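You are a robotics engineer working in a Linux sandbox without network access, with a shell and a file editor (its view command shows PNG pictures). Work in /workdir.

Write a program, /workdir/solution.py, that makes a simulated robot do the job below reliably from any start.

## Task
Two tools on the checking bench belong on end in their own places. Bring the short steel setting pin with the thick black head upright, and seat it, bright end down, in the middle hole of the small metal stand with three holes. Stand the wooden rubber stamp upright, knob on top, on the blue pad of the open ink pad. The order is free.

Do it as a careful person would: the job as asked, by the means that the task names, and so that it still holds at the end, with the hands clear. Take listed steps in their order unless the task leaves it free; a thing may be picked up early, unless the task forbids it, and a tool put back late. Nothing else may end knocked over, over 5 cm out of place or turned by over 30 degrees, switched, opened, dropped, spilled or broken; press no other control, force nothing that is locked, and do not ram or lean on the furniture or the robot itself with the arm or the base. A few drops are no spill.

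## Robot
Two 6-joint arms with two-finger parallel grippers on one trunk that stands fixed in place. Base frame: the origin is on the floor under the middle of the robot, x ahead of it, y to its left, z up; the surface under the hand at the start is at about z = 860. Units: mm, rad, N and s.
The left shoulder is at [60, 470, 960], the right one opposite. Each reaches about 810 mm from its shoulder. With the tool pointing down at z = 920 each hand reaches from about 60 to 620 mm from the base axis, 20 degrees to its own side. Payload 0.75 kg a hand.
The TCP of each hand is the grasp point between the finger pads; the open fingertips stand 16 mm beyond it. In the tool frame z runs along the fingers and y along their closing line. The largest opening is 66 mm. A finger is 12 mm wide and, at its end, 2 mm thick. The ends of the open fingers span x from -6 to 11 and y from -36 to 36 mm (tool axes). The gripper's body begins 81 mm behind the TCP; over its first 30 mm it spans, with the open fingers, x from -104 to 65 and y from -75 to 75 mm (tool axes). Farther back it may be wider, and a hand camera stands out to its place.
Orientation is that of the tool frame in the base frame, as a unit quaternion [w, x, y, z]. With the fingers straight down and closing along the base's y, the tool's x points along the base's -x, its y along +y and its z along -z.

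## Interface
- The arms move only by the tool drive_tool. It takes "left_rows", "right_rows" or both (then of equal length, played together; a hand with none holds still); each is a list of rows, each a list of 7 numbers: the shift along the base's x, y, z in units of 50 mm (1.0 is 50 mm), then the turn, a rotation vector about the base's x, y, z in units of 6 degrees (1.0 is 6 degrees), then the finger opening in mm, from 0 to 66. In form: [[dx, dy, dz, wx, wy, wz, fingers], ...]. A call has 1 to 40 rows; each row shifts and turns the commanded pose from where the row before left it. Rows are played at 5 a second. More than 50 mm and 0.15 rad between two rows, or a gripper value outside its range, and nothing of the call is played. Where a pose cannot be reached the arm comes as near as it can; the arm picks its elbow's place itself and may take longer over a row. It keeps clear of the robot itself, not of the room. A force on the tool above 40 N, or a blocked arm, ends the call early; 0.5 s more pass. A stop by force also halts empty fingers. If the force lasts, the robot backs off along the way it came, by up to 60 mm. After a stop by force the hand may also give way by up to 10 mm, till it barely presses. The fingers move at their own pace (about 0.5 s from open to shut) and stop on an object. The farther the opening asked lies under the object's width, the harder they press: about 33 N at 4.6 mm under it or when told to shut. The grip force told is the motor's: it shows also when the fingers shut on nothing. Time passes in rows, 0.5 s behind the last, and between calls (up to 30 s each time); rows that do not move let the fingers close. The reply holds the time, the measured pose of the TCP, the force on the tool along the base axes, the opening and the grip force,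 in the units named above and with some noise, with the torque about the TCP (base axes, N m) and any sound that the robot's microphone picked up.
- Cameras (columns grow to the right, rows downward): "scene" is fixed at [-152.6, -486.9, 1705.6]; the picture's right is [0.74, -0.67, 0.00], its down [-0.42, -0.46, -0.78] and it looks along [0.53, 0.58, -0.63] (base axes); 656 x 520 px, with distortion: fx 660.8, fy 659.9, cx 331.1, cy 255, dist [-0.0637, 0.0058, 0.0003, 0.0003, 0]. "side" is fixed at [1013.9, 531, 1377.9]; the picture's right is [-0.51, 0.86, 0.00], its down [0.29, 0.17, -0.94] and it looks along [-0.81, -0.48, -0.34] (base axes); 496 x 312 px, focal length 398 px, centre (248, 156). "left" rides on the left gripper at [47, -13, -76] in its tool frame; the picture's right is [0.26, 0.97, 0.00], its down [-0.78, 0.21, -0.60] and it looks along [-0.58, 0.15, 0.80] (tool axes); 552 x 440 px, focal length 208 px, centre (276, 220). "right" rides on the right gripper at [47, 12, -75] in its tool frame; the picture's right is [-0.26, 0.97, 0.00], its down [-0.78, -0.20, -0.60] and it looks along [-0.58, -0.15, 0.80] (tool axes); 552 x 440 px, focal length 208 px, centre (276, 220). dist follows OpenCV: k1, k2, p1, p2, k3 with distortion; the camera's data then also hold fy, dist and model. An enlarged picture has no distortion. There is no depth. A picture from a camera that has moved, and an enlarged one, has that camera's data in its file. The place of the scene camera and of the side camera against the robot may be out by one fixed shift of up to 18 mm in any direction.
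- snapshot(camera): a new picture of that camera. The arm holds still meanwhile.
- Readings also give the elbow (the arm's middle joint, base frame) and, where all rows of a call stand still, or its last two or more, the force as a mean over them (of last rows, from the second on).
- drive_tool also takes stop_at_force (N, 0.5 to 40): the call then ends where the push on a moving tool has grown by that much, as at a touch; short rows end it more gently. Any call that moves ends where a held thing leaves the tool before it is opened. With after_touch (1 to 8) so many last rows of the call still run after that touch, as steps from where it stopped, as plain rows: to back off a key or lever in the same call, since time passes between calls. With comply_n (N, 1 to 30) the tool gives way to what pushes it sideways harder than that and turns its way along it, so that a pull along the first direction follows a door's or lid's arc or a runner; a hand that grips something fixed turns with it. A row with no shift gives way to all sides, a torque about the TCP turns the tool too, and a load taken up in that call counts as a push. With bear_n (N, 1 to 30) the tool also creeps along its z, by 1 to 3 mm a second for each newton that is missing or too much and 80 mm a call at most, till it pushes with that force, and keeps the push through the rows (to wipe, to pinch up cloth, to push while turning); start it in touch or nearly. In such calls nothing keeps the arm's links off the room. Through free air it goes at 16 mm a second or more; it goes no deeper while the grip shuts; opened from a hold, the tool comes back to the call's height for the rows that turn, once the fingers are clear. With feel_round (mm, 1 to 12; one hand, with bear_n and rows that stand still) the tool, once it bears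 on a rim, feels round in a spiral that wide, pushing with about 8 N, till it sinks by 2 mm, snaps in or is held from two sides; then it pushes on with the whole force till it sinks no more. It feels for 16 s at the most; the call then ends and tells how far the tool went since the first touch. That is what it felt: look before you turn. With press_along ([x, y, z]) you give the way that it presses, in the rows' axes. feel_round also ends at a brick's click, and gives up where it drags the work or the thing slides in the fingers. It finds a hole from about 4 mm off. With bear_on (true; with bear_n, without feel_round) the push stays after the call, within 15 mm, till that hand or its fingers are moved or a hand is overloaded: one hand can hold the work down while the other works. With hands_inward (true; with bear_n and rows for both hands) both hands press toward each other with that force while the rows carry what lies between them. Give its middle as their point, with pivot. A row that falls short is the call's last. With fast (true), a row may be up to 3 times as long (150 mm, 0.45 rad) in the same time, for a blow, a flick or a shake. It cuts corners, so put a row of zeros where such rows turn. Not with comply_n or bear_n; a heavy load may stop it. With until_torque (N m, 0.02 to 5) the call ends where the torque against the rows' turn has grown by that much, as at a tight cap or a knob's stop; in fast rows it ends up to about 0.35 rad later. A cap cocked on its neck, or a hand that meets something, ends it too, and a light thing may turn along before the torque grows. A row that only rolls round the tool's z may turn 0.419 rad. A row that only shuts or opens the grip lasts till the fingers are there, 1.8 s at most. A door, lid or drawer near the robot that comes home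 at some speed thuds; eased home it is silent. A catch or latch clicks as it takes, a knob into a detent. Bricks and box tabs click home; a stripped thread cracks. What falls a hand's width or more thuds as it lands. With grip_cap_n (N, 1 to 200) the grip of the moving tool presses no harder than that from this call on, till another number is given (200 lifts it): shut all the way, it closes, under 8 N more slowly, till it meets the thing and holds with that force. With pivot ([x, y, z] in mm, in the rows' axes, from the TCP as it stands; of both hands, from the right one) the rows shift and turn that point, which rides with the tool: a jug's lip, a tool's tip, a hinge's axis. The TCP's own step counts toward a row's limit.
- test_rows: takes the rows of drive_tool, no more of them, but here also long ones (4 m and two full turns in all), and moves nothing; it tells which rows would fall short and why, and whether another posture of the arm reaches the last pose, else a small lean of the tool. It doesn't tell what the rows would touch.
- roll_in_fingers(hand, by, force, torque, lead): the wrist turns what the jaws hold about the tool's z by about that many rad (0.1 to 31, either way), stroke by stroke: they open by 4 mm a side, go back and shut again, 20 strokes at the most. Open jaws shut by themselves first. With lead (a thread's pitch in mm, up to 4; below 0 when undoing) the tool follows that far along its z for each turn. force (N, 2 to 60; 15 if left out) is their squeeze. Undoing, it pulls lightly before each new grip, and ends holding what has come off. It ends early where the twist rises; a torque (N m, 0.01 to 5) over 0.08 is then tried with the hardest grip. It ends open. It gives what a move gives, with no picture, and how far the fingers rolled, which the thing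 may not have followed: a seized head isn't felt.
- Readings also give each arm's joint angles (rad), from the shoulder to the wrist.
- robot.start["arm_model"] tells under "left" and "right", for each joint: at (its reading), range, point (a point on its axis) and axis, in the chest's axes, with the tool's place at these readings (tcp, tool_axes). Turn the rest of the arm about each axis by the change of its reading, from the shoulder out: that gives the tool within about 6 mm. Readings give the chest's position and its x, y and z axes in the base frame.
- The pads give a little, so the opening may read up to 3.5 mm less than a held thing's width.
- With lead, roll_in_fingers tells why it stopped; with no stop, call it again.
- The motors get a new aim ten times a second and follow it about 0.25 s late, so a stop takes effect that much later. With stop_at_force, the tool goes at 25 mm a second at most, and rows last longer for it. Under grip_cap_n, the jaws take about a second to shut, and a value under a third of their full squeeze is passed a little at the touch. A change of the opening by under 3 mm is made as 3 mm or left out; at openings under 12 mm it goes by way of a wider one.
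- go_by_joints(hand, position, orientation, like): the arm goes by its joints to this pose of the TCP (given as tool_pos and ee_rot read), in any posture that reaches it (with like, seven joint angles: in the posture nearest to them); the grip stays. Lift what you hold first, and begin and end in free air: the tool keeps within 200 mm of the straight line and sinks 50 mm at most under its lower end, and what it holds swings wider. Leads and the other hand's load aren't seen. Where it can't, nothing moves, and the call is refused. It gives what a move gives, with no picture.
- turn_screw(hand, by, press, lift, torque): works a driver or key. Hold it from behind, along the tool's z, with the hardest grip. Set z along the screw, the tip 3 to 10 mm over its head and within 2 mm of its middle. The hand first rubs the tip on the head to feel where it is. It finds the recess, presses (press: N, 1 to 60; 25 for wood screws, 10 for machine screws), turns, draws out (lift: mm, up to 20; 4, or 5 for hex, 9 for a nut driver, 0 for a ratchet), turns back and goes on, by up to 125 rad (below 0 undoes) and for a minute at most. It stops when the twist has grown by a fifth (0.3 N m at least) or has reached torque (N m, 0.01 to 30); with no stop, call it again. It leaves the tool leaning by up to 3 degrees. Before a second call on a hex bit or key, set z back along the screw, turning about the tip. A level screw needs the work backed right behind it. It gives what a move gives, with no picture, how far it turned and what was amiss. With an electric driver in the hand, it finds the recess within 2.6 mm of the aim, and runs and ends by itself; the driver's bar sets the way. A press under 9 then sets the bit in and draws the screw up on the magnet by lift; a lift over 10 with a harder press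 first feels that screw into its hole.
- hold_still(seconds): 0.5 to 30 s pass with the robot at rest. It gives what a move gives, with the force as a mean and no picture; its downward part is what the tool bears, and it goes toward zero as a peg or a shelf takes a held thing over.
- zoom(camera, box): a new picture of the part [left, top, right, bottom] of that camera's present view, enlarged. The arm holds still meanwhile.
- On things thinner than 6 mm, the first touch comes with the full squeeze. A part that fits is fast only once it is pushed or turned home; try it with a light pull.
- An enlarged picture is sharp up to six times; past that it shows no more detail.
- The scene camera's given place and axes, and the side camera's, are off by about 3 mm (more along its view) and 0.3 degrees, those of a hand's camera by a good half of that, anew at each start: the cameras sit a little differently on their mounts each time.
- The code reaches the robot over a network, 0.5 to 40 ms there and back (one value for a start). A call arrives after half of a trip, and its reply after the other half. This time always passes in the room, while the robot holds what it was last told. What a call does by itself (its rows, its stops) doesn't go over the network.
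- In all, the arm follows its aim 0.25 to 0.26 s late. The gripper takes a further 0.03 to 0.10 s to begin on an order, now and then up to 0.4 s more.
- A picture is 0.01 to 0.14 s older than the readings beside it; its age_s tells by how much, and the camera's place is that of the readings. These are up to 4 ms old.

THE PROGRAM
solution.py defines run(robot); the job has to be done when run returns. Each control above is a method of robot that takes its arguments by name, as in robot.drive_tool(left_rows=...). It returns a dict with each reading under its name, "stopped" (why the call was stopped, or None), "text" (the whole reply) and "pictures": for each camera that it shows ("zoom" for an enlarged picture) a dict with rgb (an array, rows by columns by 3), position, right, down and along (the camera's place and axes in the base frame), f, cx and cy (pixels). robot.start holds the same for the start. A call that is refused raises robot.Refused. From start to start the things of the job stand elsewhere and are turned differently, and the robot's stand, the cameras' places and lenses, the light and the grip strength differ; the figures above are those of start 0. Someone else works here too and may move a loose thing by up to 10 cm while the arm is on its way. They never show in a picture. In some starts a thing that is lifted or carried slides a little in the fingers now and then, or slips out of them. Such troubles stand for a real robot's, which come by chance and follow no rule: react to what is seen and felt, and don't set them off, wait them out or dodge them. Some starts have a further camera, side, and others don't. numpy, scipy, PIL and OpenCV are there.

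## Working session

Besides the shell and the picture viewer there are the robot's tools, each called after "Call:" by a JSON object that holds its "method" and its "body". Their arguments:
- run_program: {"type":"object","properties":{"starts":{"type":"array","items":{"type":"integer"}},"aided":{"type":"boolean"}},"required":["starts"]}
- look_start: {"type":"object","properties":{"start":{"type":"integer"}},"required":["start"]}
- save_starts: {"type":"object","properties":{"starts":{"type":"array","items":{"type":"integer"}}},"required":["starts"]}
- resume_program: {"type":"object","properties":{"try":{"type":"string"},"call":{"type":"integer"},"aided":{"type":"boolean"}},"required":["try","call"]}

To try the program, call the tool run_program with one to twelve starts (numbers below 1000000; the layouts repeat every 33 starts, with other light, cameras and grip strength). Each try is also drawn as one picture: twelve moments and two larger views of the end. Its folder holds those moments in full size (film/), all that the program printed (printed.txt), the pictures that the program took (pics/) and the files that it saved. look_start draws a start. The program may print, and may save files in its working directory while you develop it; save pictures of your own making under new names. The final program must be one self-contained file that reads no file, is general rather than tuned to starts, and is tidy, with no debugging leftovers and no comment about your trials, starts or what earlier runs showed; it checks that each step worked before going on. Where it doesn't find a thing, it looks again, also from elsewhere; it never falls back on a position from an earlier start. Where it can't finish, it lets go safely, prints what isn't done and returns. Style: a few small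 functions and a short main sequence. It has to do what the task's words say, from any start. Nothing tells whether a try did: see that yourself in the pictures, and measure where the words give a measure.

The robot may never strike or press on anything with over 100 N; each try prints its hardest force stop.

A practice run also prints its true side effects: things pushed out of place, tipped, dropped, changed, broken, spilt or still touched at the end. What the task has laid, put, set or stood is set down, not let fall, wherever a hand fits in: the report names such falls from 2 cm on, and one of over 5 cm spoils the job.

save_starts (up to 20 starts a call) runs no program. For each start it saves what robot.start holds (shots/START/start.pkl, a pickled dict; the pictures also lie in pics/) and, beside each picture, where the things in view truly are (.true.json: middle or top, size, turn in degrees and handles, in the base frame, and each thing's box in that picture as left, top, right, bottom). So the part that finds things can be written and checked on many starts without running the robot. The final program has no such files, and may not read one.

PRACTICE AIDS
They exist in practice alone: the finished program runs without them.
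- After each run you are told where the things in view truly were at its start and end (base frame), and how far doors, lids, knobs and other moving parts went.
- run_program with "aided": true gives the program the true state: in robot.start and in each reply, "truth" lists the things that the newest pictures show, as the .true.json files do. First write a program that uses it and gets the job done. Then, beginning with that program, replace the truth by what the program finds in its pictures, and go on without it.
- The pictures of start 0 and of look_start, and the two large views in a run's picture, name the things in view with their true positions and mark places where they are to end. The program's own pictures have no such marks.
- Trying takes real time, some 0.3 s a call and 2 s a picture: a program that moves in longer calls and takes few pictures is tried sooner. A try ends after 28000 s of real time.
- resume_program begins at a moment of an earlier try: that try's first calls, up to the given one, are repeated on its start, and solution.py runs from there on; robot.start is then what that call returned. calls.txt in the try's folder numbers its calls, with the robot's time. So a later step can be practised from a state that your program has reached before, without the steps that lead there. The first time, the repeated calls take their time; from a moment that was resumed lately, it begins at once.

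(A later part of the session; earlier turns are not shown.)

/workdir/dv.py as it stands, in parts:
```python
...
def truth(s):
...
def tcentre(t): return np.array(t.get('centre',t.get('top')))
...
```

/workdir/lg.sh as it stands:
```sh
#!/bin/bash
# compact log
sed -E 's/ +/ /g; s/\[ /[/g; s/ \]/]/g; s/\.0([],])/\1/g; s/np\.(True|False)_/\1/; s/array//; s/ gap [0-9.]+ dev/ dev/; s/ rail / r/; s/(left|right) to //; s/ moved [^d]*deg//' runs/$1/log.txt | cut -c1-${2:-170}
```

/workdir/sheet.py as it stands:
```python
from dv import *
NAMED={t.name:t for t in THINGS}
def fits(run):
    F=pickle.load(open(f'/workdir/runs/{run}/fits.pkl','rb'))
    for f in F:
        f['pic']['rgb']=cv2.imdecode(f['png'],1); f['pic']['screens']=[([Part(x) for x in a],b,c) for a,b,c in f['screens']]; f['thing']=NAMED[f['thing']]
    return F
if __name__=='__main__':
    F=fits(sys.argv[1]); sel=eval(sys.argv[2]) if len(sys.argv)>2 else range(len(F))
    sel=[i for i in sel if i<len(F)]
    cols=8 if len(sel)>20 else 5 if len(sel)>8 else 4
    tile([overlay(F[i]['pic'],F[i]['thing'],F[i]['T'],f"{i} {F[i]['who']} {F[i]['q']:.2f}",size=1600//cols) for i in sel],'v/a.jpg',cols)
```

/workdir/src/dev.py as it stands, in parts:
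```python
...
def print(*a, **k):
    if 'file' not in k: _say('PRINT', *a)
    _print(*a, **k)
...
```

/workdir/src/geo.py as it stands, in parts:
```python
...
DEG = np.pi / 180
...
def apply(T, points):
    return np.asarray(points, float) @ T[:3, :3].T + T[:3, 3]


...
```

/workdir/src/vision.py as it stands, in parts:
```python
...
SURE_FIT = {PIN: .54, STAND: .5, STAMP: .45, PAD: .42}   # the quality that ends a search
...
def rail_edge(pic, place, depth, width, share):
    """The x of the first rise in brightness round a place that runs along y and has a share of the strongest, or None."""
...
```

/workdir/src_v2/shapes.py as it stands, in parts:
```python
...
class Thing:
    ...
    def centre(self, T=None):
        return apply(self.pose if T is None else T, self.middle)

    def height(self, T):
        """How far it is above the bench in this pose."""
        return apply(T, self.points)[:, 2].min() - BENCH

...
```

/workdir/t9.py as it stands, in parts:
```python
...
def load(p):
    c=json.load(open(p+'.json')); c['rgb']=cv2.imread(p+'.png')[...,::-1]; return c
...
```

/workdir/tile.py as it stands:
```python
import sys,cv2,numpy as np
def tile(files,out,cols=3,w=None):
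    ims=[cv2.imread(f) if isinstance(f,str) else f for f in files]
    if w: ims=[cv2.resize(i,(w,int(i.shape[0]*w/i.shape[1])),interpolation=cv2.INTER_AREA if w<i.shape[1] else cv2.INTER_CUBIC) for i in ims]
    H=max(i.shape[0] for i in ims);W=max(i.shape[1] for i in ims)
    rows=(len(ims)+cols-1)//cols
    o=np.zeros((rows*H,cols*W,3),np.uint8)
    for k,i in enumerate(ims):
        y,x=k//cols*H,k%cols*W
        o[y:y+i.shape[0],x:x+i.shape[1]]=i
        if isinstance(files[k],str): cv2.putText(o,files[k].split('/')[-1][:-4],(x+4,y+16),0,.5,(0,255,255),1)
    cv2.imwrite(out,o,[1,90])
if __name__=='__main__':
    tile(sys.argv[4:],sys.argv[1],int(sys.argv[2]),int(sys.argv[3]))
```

```bash
cd /workdir; export OMP_NUM_THREADS=1; python3 sheet.py 020_start30 "[3,28,35,36,37,38,39,40,41,43,45,51]"; ./lg.sh 020_start30 200 | tail -n +175 | grep -v "move\|fit#" | head -60; cat dv.py
```

```text
[115 142.1] TOUCH True
[116 142.1] HELD True [-1.8 0.3 6.9] axis [-75. -19. -63.] gap 29.2
[116 142.1] SIGHT [2.7 0.8 9.3]
[117 143.8] grip left 66 -> 66.0
[119 148.1] swing [526.8 240.5 1010.1] z [-17. -62. -77.] q [-0.2 0.6 1.1 -0.7 1.6 1.7] err [-0.2 0.5 0.9] r539.0 dev [-2. 43. 14. -8. 8. -1.]
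[120 148.1] CONFIRMED left rubber stamp False
[121 154.3] swing [458.3 159.9 1062.] z [34. -0. -94.] q [-0.8 0.3 1.2 0.2 1.4 -0.8] err [2.9 -0.5 7.2] r539.0 dev [0. 39. -7. 1. 4. 1.]
[125 157.7] swing [416. 205. 1017.9] z [17. -0. -98.] q [-0.7 0.2 1.5 0.1 1.3 -0.7] err [-0.2 -1. 5.] r539.0 dev [-9. 33. -9. 13. 6. -5.]
[127 157.7] CONFIRMED left rubber stamp False
[127 157.7] COST 0.7
[127 157.7] PLAN left 55 direct True
[128 160.5] grip left 62 -> 62.1
[129 166.4] swing [374.7 171.3 918.3] z [54. 34. -77.] q [-1.1 0.4 1.7 0.7 1.2 1.3] err [-0.7 1.6 1.] r539.0 dev [6. 1. -14. -23. 7. 10.]
[137 172.5] grip left 0 -> 29.4
[139 174.8] HELD True [-2.4 0.6 5.9] axis [-83. 1. -56.] gap 29.4
[140 180.2] swing [380.5 243.3 985.1] z [-0. -64. -77.] q [-0.3 0. 2. -0.8 1.1 1.6] err [-2.7 3.1 -2.1] r539.0 dev [-2. -6. -1. 1. 7. -0.]
[144 180.2] HELD True [-3.2 0.6 6.5] axis [-84. 1. -55.] gap 29.4
[145 184.1] swing [489.5 165.8 955.4] z [28. -75. -59.] q [-0.4 0.3 1.8 -1.2 0.7 1.8] err [-1.8 1.2 -1.3] r539.0 dev [4. -7. 13. -4. 13. 3.]
[146 184.1] HELD True [-3.3 0.6 6.4] axis [-86. 1. -51.] gap 29.4
[146 184.1] PRINT the ink pad is no longer where it was
[147 185.7] grip left 0 -> 29.4
[149 189.8] swing [575.4 295.6 955.5] z [32. -56. -77.] q [-0.1 0.4 1.5 -0.7 0.9 1.3] err [-0.7 -1.6 2.8] r539.0 dev [-2. -4. 21. -16. -4. 16.]
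[153 189.8] RAIL 519.0
[155 192.3] swing [592.9 308.6 982.9] z [32. -56. -77.] q [-0.1 0.4 1.4 -0.7 1. 1.2] err [-0.7 1.7 -3.2] r519.0 dev [1. -3. 29. -17. -7. 16.]
[159 192.3] RAIL 519.0
[161 194.4] swing [592.9 308.6 982.9] z [32. -56. -77.] q [-0.1 0.4 1.4 -0.7 1. 1.2] err [1.1 2.7 0.5] r519.0 dev [4. 14. 22. -8. -2. 6.]
[165 194.4] RAIL 519.0
[167 196.6] swing [593. 308.7 982.9] z [32. -56. -77.] q [-0.1 0.4 1.4 -0.7 1. 1.2] err [0.8 0.4 1.5] r519.0 dev [6. 32. 4. -5. 7. 6.]
[170 196.6] PRINT the ink pad is not where it seemed to be
[171 198.2] grip left 0 -> 29.4
[172 199.2] Traceback (most recent call last):
 File "solution.py", line 1020, in run
 _run(_Spy(robot))
 ~~~~^^^^^^^^^^^^^
 File "solution.py", line 955, in run
 do_job(cell, thing)
 ~~~~~~^^^^^^^^^^^^^
 File "solution.py", line 942, in do_job
 if guarded(attempt, cell, thing, failures > 1):
 ~~~~~~~^^^^^^^^^^^^^^^^^^^^^^^^^^^^^^^^^^^^
 File "solution.py", line 931, in guarded
 return step(cell, *arguments)
 File "solution.py", line 914, in attempt
 return set_aside(cell, arm)
 File "solution.py", line 864, in set_aside
 places, costs = spare_places(cell, arm.load)
 ~~~~~~~~~~~~^^^^^^^^^^^^^^^^
 File "solution.py", line 711, in spare_places
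 shoulder, places, costs = cell.nearest_arm(TARGET[thing].centre()).shoulder, [], []
 ~~~~~~~~~~~~~~~~~~~~^^
 File "solution.py", line 112, in centre
 return apply(self.pose if T is None else T, self.middle)
 File "solution.py", line 53, in apply
 return np.as(points, float) @ T[:3, :3].T + T[:3, 3]
 ~^^^^^^^^
TypeError: 'NoneType' object is not subscriptable

import pickle,json,os,sys,time
src=''.join(open(f'/workdir/src/{n}.py').read() for n in os.environ.get('PARTS','geo shapes vision').split())
exec(src)
from tile import tile
np.set_printoptions(suppress=True,precision=2,linewidth=160)
S=sorted(int(d) for d in os.listdir('/workdir/shots'))
def start(s): return pickle.load(open(f'/workdir/shots/{s}/start.pkl','rb'))
def truth(s):
    out={}
    for c in ('scene','side','left','right'):
        f=f'/workdir/shots/{s}/pics/000_{c}.true.json'
        if os.path.exists(f):
            for t in json.load(open(f))['things']:
                if t['name']=='ink pad' and 'top' not in t: out['padbox']=t
                else: out[t['name']]=t
    if 'pin stand' not in out: out['pin stand']={'centre':list(np.array(out['setting pin']['centre'])+(-54,-151,8)),'yaw':-90}
    return out
def tcentre(t): return np.array(t.get('centre',t.get('top')))
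def overlay(pic,thing,T,text='',r=None,size=330):
    c=thing.centre(T); r=r or thing.radius*1.35
    v=View(pic,c,r,size/2/r)
    u,w=np.meshgrid(*[np.arange(-v.c,v.c+1.)]*2)
    uv=(project(pic,v.eye+np.dstack([u,w,np.full_like(u,v.f)])@v.axes.T)-.5).astype(np.float32)
    im=cv2.remap(np.ascontiguousarray(pic['rgb'][...,::-1]),uv,None,cv2.INTER_LINEAR)
    im=(255*(im/255.)**.75).astype(np.uint8)
    P,n,l,seen=v.outline(thing,T,5)
    for (a,b),s in zip(v.project(P),seen):
        if abs(a)+abs(b)<5000: cv2.circle(im,(int(a*16),int(b*16)),12,(0,0,255) if s else (255,128,0),-1,cv2.LINE_AA,4)
    cv2.putText(im,text,(3,14),0,.45,(0,255,255),1)
    return im
```

View /workdir/v/a.jpg

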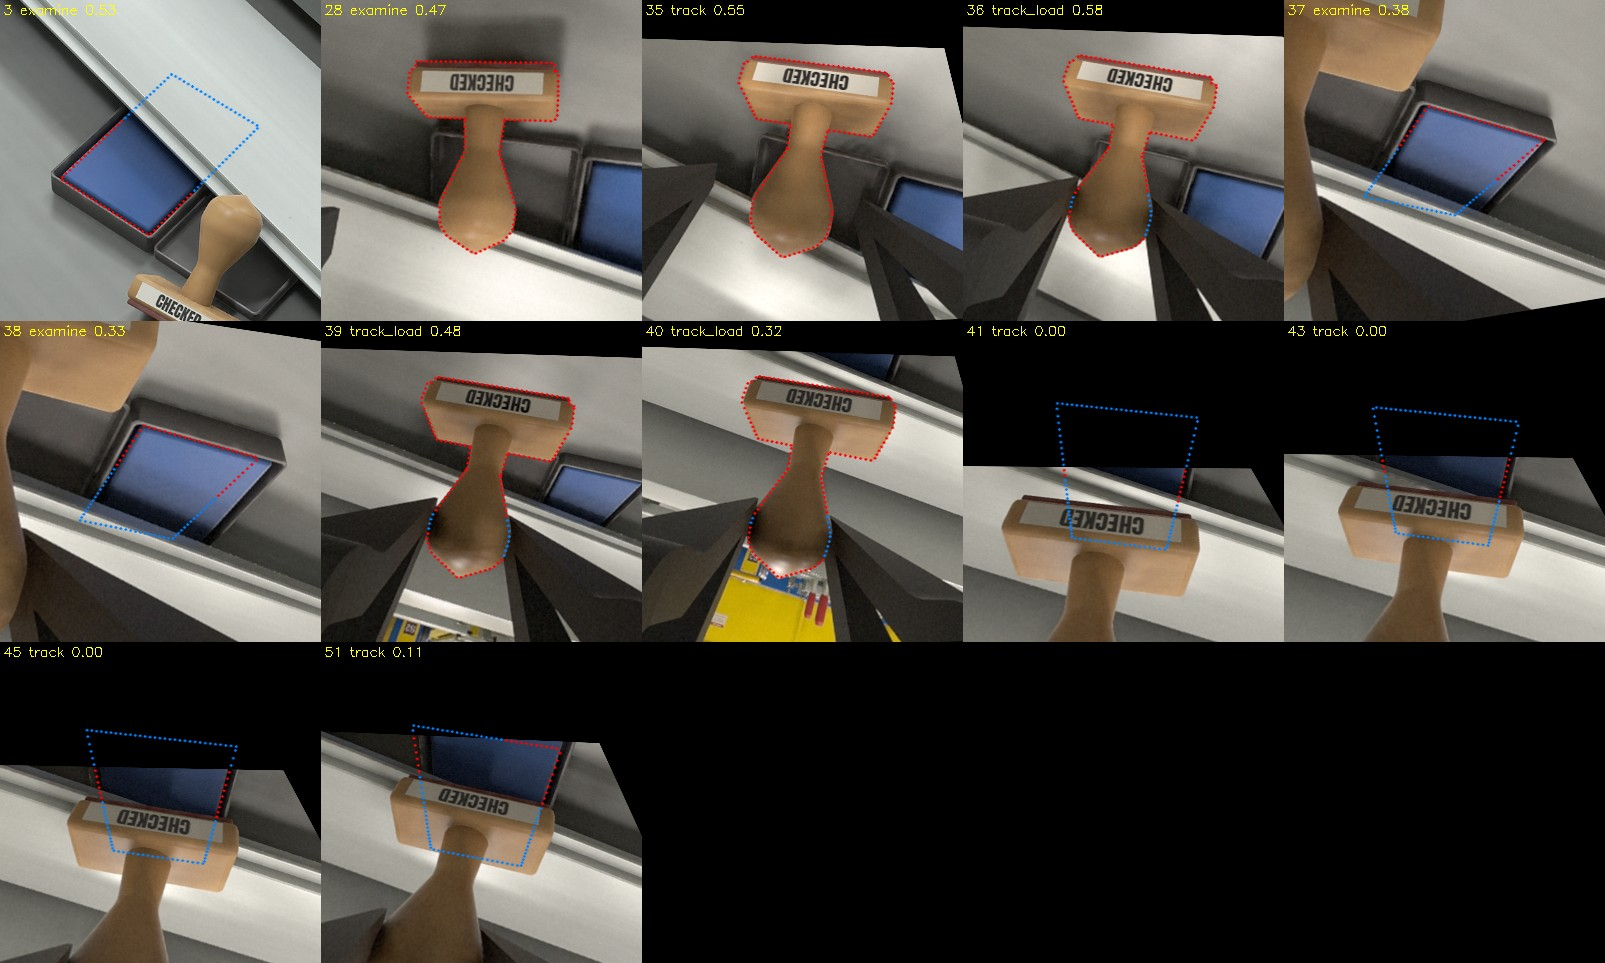

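```bash
cd /workdir; for r in 017_start2 017_start3 018_start12 018_start15 018_start30 018_start9 020_start17 020_start9 020_start26 020_start4 020_start12; do echo "== $r"; ./lg.sh $r 120 | grep "PLAN\|track k pad\|PRINT" | sed -E 's/^\[[^]]*\] //; s/fit#[0-9]+ track k pad//; s/ c=.*//' | tr '\n' ' ' | cut -c1-420; echo; done; cat t21.py
```

```text
== 017_start2
PLAN ('right', 55) PLAN None PLAN None PRINT no hand can take the rubber stamp as it lies PLAN None PLAN None PRINT no hand can take the rubber stamp as it lies PLAN ('left', 62)  q=0.42  q=0.32  q=0.44  q=0.59  q=0.61 

== 017_start3
PLAN ('right', 55) PLAN ('left', 80)  q=0.00  q=0.00  q=0.15  q=0.53  q=0.54 

== 018_start12
PLAN ('right', 55) PRINT the pin does not go into the hole PLAN ('left', 80)  q=0.00  q=0.00  q=0.03  q=0.52  q=0.58 

== 018_start15
PLAN ('right', 55) PLAN ('left', 55) PRINT the left arm cannot reach on from here PRINT the left arm cannot reach on from here PLAN ('left', 55) PRINT the left arm cannot reach on from here PLAN None PLAN ('left', 80) PLAN ('left', 0)  q=0.38  q=0.40  q=0.42  q=0.42  q=0.30 

== 018_start30
PLAN ('right', 55) PLAN ('left', 55)  q=0.00  q=0.00  q=0.00  q=0.00  q=0.00  q=0.00  q=0.00  q=0.00  q=0.00 PRINT the stamp does not come to stand on the pad  q=0.00  q=0.00  q=0.00  q=0.00  q=0.00  q=0.00  q=0.00  q=0.00  q=0.00 PRINT the stamp does not come to stand on the pad PLAN ('left', 15)  q=0.34  q=0.29  q=0.27  q=0.00 PLAN ('left', 0)  q=0.40  q=0.37  q=0.35  q=0.33  q=0.38  q=0.34  q=0.36  q=0.39  q=0.46 

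== 018_start9
PLAN None PLAN None PRINT no hand can take the setting pin as it lies PLAN None PLAN None PRINT no hand can take the setting pin as it lies PLAN None PLAN None PRINT no hand can take the setting pin as it lies PLAN None PLAN None PRINT no hand can take the setting pin as it lies PLAN None PLAN None PRINT no hand can take the setting pin as it lies PLAN None PLAN None PRINT no hand can take the setting pin as it lies 

== 020_start17
PLAN right 55 direct True PLAN left 80 direct False PLAN left 0 direct True  q=0.58  q=0.58  q=0.60  q=0.64  q=0.51 

== 020_start9
PLAN right 55 direct True PLAN left 30 direct True  q=0.44  q=0.45  q=0.53  q=0.53  q=0.62 

== 020_start26
PLAN right 55 direct True PLAN left 80 direct True  q=0.00  q=0.00  q=0.00  q=0.59  q=0.59 

== 020_start4
PLAN right 55 direct True PLAN left 80 direct True  q=0.00  q=0.00  q=0.01 PRINT the ink pad is no longer where it was  q=0.00  q=0.07  q=0.00 PRINT the ink pad is no longer where it was PLAN left 62 direct True  q=0.00 PRINT the ink pad is no longer where it was  q=0.38  q=0.42  q=0.51  q=0.17  q=0.18  q=0.48 

== 020_start12
PLAN right 55 direct True PLAN left 80 direct True  q=0.00  q=0.00  q=0.02 PRINT the ink pad is no longer where it was  q=0.00  q=0.05  q=0.01 PRINT the ink pad is no longer where it was PLAN left 62 direct True PRINT the left arm stopped short: stopped in row 4 (left hand): the force on the tool passed its limit at 40 PLAN left 62 direct True PRINT the left arm stopped short: stopped in row 3 (left hand): the force 

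from t10 import *
for s in S:
    rb=Rb(); rb.start=start(s); tr=truth(s); cell=Cell(rb); truepose(tr); cell.rail=tr['pin stand']['centre'][0]+83; out=[]
    for th in (PIN,STAMP):
        t0=time.time(); r=plan(cell,th)
        out.append(f'{r[0].side[0]}{np.arccos(-r[1][2,2])/DEG:.0f}{"" if r[2] else "relay"} c{cell.clearance(th.pose@r[1],th.width+OPEN,th):.0f}'+(f' {time.time()-t0:.0f}s' if time.time()-t0>1 else ''))
    print(s,*out,end=' | ')
```

```bash
cd /workdir; cat t25.py; cat t10.py | head -30; cat t23.py
```

```text
import pickle,sys,glob,numpy as np
np.set_printoptions(suppress=True,precision=1,linewidth=200,formatter={'float':lambda x:f'{x:5.1f}'})
P=[]
for f in sorted(glob.glob('runs/0[12][80]*/plays.pkl')): P.append((f[5:16],pickle.load(open(f,'rb'))))
def errors(plays,b):
    lag={'left':np.zeros(6),'right':np.zeros(6)}; E=[];W=[];Q=[];R=[]
    for side,q0,c0,C,q,loaded in plays:
        l=lag[side].copy(); prev=c0; l0=l.copy()
        for c in C: l=np.clip(l-(c-prev),-b,b); prev=c
        pred=(C[-1]-c0)+(l-l0)
        if abs(C[-1]-c0).max()<.15 and len(C)>1 and abs(C[-1]-c0).max()>0: E.append(q-q0-pred); W.append(pred); Q.append(q); R.append(l-l0)
        lag[side]=np.clip(l0+(q-C[-1])-(q0-c0),-b,b) if abs(C[-1]-c0).max()<.15 else l
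    return np.array(E)*1e3,np.array(W)*1e3,np.array(Q),np.array(R)*1e3
if __name__=='__main__':
  for name,pl in P:
    out=[]
    for j in range(6):
        sc=[]
        for v in range(0,30):
            b=np.array([1.5,18,8,2,3,2.]); b[j]=v; sc.append(np.minimum(abs(errors(pl,b/1e3)[0][:,j]),12).mean())
        out.append(f'{np.argmin(sc):2d} ({min(sc):.1f}/{sc[0]:.1f})')
    print(name,' '.join(out))
  E,W,Q,R=map(np.concatenate,zip(*[errors(pl,np.array([1.5,18,8,2,3,2.])/1e3) for n,pl in P]))
  for j in (1,2):
    rev=abs(R[:,j])>(20 if j==1 else 10)
    for lo,hi in ((.5,1),(1,1.4),(1.4,1.8),(1.8,2.6)):
        for sg in (1,-1):
            m=rev&(Q[:,2]>lo)&(Q[:,2]<hi)&(np.sign(R[:,j])==-sg)
            if m.sum(): print('joint',j,'elbow',lo,hi,'dir',sg,m.sum(),'overshoot',np.percentile(E[m,j]*sg,[10,50,90]))
import os; os.environ['PARTS']='geo shapes vision arm cell jobs'
from dv import *
class Rb: pass
def truepose(tr):
    c=np.array(tr['setting pin']['centre']); PIN.pose=PIN.resting(turn(Z*-90*DEG)@turn(X*90*DEG),c)
    t=tr['rubber stamp']; R=turn(Z*t['yaw']*DEG)@turn(X*-t['tilt']*DEG); STAMP.pose=shift(np.array(t['centre'])-STAMP.centre(R))@R
    STAND.pose=STAND.resting(turn(Z*90*DEG),np.array(tr['pin stand']['centre']))
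    PAD.pose=PAD.resting(turn(Z*tr['ink pad']['yaw']*DEG),np.array(tr['ink pad']['top']))
def desc(arm,T):
    z=T[:3,2]; q=arm.joints(T)
    return f'hd {np.arctan2(z[1],z[0])/DEG:4.0f} lean {np.arccos(-z[2])/DEG:3.0f} q{q[1:].round(1)} s{arm.strain(T):.1f}'
if __name__=='__main__':
  for s in S:
    rb=Rb(); rb.start=start(s); tr=truth(s); cell=Cell(rb); truepose(tr); cell.rail=tr['pin stand']['centre'][0]+83
    for th in (PIN,STAMP):
        if th is PIN and s not in (0,3,8,16,11): continue
        t0=time.time()
        goals,costs=final_places(cell,th)
        r=plan(cell,th,goals,costs,SLANTS[th])
        if r is None: print(s,th.name,'NO PLAN'); continue
        arm,g=r; p0=th.pose; arm.q=arm.joints(th.pose@g); arm.load,arm.held=th,inv(g); goal=best_place(cell,arm); arm.load=arm.held=None; rel=inv(TARGET[th].pose)@goal
        print(f'{s:2d}',th.name[-3:],arm.side[0],f'b{np.arccos(-g[2,2])/DEG:.0f}',desc(arm,th.pose@g),f'c{cell.clearance(th.pose@g,th.width+OPEN,th):.0f} |',desc(arm,goal@g),f'c{cell.clearance(goal@g,66,th):.0f}',rel[:2,3].round(),f'{np.arctan(rel[1,0]/rel[0,0])/DEG:.0f} {time.time()-t0:.1f}s')
# random resting poses: can the planner get the thing to its place, with at most a few relays?
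from t10 import *
rng=np.random.default_rng(int(sys.argv[1])); import collections; res=collections.Counter()
for n in range(int(sys.argv[2])):
    s=S[rng.integers(len(S))]
    rb=Rb(); rb.start=start(s); tr=truth(s); cell=Cell(rb); truepose(tr); cell.rail=tr['pin stand']['centre'][0]+83
    th=(PIN,STAMP)[n%2]; base=(STAND.centre() if rng.random()<.5 else th.centre()) if th is PIN else (PAD.centre() if rng.random()<.5 else th.centre())
    while True:
        xy=base[:2]+rng.uniform(-100,100,2); R=th.rests[rng.integers(len(th.rests))]; T=th.resting(R,xy); P=apply(T,th.points)
        if P[:,0].max()<cell.rail and P[:,0].min()>cell.rail-290 and all(o.hull.distance(apply(inv(o.pose),P)).min()>3 for o in known_things(th)): break
    th.pose=T; path=[]
    for k in range(4):
        try: *r,d=plan(cell,th)
        except Trouble: path.append('NONE'); th.pose=T; break
        if d: path.append('ok'); break
        arm,g=r; arm.q=arm.joints(th.pose@g); arm.load,arm.held=th,inv(g); pl,c=spare_places(cell,th)
        try: th.pose=pl[cell.cheapest(arm,pl@g,c)]
        except Trouble: path.append('STUCK'); break
        arm.load=arm.held=None; path.append(arm.side[0])
    res[th.name,len(path),path[-1]]+=1
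    if path[-1]!='ok' or len(path)>2: print(s,th.name,path,'rail',cell.rail,th.centre(T).round(),T[:3,2].round(1),'->',th.centre().round(),th.pose[:3,2].round(1))
print(res)
```

```bash
cd /workdir; cat > t27.py <<'E'
import pickle,sys,glob,numpy as np
np.set_printoptions(suppress=True,precision=1,linewidth=200,formatter={'float':lambda x:f'{x:5.1f}'})
P=[pickle.load(open(f,'rb')) for f in sorted(glob.glob('runs/0[12][80]*/plays.pkl')) if 'start12' not in f]
def reach(q): return 300*np.sin(q[1])+59.5*np.cos(q[1])+300*np.sin(q[1]+q[2])
def errors(plays,B,mode):
    lag={'left':np.zeros(6),'right':np.zeros(6)}; E=[]   # lag as a share -1..1
    for side,q0,c0,C,q,loaded in plays:
        b=B(q0); l=lag[side]*b; prev=c0; l0=l.copy()
        for c in C: l=np.clip(l-(c-prev),-b,b); prev=c
        pred=(C[-1]-c0)+(l-l0); big=abs(C[-1]-c0).max()
        if big<.15 and len(C)>1 and big>0: E.append(q-q0-pred)
        d=np.clip(l0+(q-C[-1])-(q0-c0),-b,b)
        if mode==0: n=d
        elif mode==1: n=l
        elif mode==2: n=d if big<.15 else l
        else: n=np.where(abs(q-q0)>mode/1e3,l if big>.15 else -np.sign(q-q0)*b,d if big<.15 else l)
        lag[side]=n/np.maximum(b,1e-9)
    return np.array(E)*1e3
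def score(B,mode):
    E=np.concatenate([errors(p,B,mode) for p in P]); return np.minimum(abs(E),15).mean(0),np.percentile(abs(E),95,axis=0)
b0=np.array([1.5,18,8,2,3,2.])/1e3
for m in (0,1,2,3,6): print(m,*score(lambda q:b0,m))
for m in (1,3):
  for v in (.5,1,1.5,2,2.5,3): print(m,'x',v,score(lambda q:np.array([2,9,5,2,2,2.])*v/1e3,m)[0])
for p0,p1 in ((18,0),(20,0),(10,20),(5,30),(0,40),(0,45),(8,28)):
    print(p0,p1,*score(lambda q:np.array([3,p0+p1*reach(q)/1e3,9,4,4,4])/1e3,3))
E
python3 t27.py
```

```text
0 [  2.0   4.5   4.3   4.9   3.9   5.1] [  6.2  16.6  11.6  15.8  10.4  14.4]
1 [  1.7   3.8   3.8   4.8   3.7   5.1] [  4.9  12.5  10.4  15.4  10.4  14.2]
2 [  2.0   4.1   3.9   4.9   3.8   5.0] [  5.7  12.8  11.3  15.7  10.3  14.1]
3 [  1.8   3.7   3.9   4.8   3.7   5.0] [  4.9  12.4  11.0  15.4  11.0  14.2]
6 [  1.8   3.8   3.8   4.8   3.7   5.0] [  5.2  12.5  10.6  15.1  10.6  14.6]
1 x 0.5 [  1.9   5.8   5.4   5.0   4.0   5.2]
1 x 1 [  1.6   5.4   4.3   4.8   3.8   5.1]
1 x 1.5 [  1.5   4.7   3.8   4.8   3.7   5.0]
1 x 2 [  1.7   3.8   4.0   4.8   3.7   5.0]
1 x 2.5 [  1.8   3.7   4.6   5.0   3.8   5.2]
1 x 3 [  2.0   4.3   5.2   5.1   4.0   5.4]
3 x 0.5 [  2.0   5.7   5.4   5.0   4.0   5.2]
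3 x 1 [  1.6   5.3   4.4   4.8   3.8   5.0]
3 x 1.5 [  1.5   4.6   3.9   4.8   3.7   4.9]
3 x 2 [  1.6   3.7   4.2   4.8   3.8   5.0]
3 x 2.5 [  1.8   3.6   4.7   4.9   3.9   5.1]
3 x 3 [  2.0   4.2   5.2   5.1   4.1   5.3]
18 0 [  1.5   3.7   4.0   4.8   3.8   5.0] [  4.3  12.4  11.2  14.9  11.0  14.2]
20 0 [  1.5   3.5   4.0   4.8   3.8   5.0] [  4.3  12.0  11.2  14.9  11.0  14.2]
10 20 [  1.5   3.5   4.0   4.8   3.8   5.0] [  4.3  12.0  11.2  14.9  11.0  14.2]
5 30 [  1.5   3.6   4.0   4.8   3.8   5.0] [  4.3  12.5  11.2  14.9  11.0  14.2]
0 40 [  1.5   3.6   4.0   4.8   3.8   5.0] [  4.3  12.5  11.2  14.9  11.0  14.2]
0 45 [  1.5   3.5   4.0   4.8   3.8   5.0] [  4.3  12.0  11.2  14.9  11.0  14.2]
8 28 [  1.5   3.5   4.0   4.8   3.8   5.0] [  4.3  11.7  11.2  14.9  11.0  14.2]
```

```bash
cd /workdir; export OMP_NUM_THREADS=1; cat > t28.py <<'E'
from sheet import *
import glob
for r in sorted(glob.glob('runs/0[12][780]*/fits.pkl')):
    run=r.split('/')[1]; s=int(run.split('start')[1]); 
    rail=truth(s%33)['pin stand']['centre'][0]+83; seen=set()
    for i,f in enumerate(fits(run)):
        th=f['thing']; t=f['truth'].get(th.name)
        if f['who']!='examine' or f['pic']['position'][2]>1300 or not t or f['q']<SURE_FIT[th]-.1: continue
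        T=f['T']; c=th.centre(T); h=th.height(T); tc=tcentre(t)
        if norm(c[:2]-tc[:2])>35 or apply(T,th.points)[:,0].max()<rail-60 or (th,round(c[0]/10),round(c[1]/10)) in seen: continue
        seen.add((th,round(c[0]/10),round(c[1]/10)))
        pic={**f['pic'],'screens':f['pic']['screens'][:1]}; want=rail+c[0]-tc[0]
        out=[]
        for z in (885,892,898):
            for share in (.6,.3):
                e=rail_edge(pic,np.array([rail+5,c[1],z+min(h,15)]),26,80,share); out.append(None if e is None else round(e-want))
        eye=pic['position']; print(run[:12],i,th.name[-3:],f'h {h:.0f} ang {np.arctan2(want-eye[0],eye[2]-895)/DEG:.0f}',out)
E
python3 t28.py
```

```text
017_start2 4 pin h -3 ang 43 [12, 8, 6, 5, 0, 0]
017_start2 40 amp h -3 ang 38 [10, 10, 4, 4, 0, 0]
017_start2 48 pad h -14 ang 35 [29, 16, 10, 10, 6, 6]
017_start3 4 pin h 1 ang 55 [13, 13, 3, 3, -5, -5]
017_start3 10 and h -0 ang 63 [19, 19, 6, 6, 9, 9]
017_start3 32 amp h -2 ang 37 [8, 8, 3, 3, -2, -2]
018_start12 4 pin h -11 ang 27 [8, 8, 5, 5, 2, 2]
018_start12 10 and h -11 ang 59 [5, 5, -5, -5, -14, -14]
018_start12 78 amp h -1 ang 48 [14, 14, 6, 6, -1, -1]
018_start15 4 pin h -5 ang 30 [8, 8, 4, 4, 0, 0]
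018_start15 13 and h -3 ang 60 [9, 9, -2, -2, -12, -12]
018_start15 31 amp h -3 ang 44 [7, 7, 0, 0, -1, -5]
018_start15 52 pad h -2 ang 22 [7, 7, 4, 4, 2, 2]
018_start30 4 pin h -0 ang 42 [14, 14, 5, 5, 0, 0]
018_start30 13 and h 1 ang 61 [19, 19, 6, 6, -5, -5]
018_start30 47 amp h -1 ang 39 [13, 13, 9, 9, 4, 4]
018_start30 54 pad h 16 ang 54 [None, None, 15, 15, 9, 9]
018_start30 98 amp h -1 ang 36 [13, 13, 8, 8, 3, 3]
018_start30 104 pad h -8 ang 33 [10, 10, 5, 5, 2, 2]
018_start30 105 pad h 0 ang 28 [21, 21, 16, 16, 13, 13]
018_start30 124 pad h -18 ang 16 [5, 5, 3, 3, 0, 0]
018_start30 153 amp h 1 ang 26 [3, 3, 0, 0, -3, -3]
018_start30 171 amp h -5 ang 27 [2, 2, -1, -1, -4, -4]
018_start30 172 amp h -11 ang 28 [1, 1, -2, -2, -5, -5]
018_start30 223 pad h -8 ang 24 [8, 8, 5, 5, 2, 2]
018_start30 224 pad h -9 ang 19 [27, 27, 24, 24, 21, 21]
018_start30 233 amp h 12 ang 23 [10, 10, 7, 7, 4, 4]
018_start30 243 pad h -19 ang 21 [8, 8, 5, 5, 3, 3]
018_start9 54 pin h 5 ang 47 [None, None, None, None, None, None]
018_start9 55 pin h 2 ang 52 [10, 10, 2, 2, -6, -6]
018_start9 64 and h 3 ang 61 [11, 11, -2, -2, -12, -12]
018_start9 80 amp h -1 ang 49 [10, 10, 2, 2, -5, -5]
018_start9 86 pad h 0 ang 54 [16, 16, 6, 6, -3, -3]
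020_start12 4 pin h -8 ang 28 [7, 7, 4, 4, 1, 1]
020_start12 13 and h -11 ang 60 [5, 5, -7, -7, -15, -15]
020_start12 31 amp h -1 ang 48 [14, 14, 6, 6, -1, -1]
020_start17 4 pin h -3 ang 39 [10, 10, 4, 4, -1, -1]
020_start17 10 and h -5 ang 60 [10, 10, -1, -1, -11, -11]
020_start17 26 amp h -5 ang 42 [9, 9, 3, 3, -2, -2]
020_start26 6 pin h -4 ang 40 [11, 11, 5, 5, 0, 0]
020_start26 12 and h -3 ang 61 [13, 13, 1, 1, -9, -9]
020_start26 30 amp h -6 ang 53 [7, 7, -1, -1, -9, -9]
020_start26 39 pad h -9 ang 65 [3, 3, 7, 7, -5, -5]
020_start30 4 pin h -0 ang 41 [14, 14, 5, 5, 0, 0]
020_start30 10 and h 1 ang 62 [19, 19, 6, 6, -5, -5]
020_start30 28 amp h -0 ang 39 [13, 13, 9, 9, 4, 4]
020_start30 37 pad h 16 ang 55 [None, None, None, None, 7, 6]
020_start30 54 pad h 7 ang 58 [34, 34, 20, 20, 7, 7]
020_start30 55 pad h 2 ang 59 [40, 40, 26, 26, 3, 3]
020_start30 66 amp h -0 ang 32 [9, 9, 8, 8, 4, 4]
020_start30 67 amp h -5 ang 42 [13, 13, 9, 9, 4, 4]
020_start4 4 pin h -1 ang 45 [11, 11, 4, 4, -2, -2]
020_start4 10 and h 8 ang 63 [19, 19, 5, 5, -7, -7]
020_start4 30 amp h 7 ang 49 [15, 15, 6, 6, -1, -1]
020_start9 5 pin h -0 ang 50 [11, 11, 3, 3, -5, -5]
020_start9 12 and h 2 ang 61 [11, 11, -2, -2, -13, -13]
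020_start9 32 amp h 1 ang 48 [9, 9, 2, 2, -5, -5]
020_start9 40 pad h 3 ang 57 [16, 16, 5, 5, -4, -4]
```

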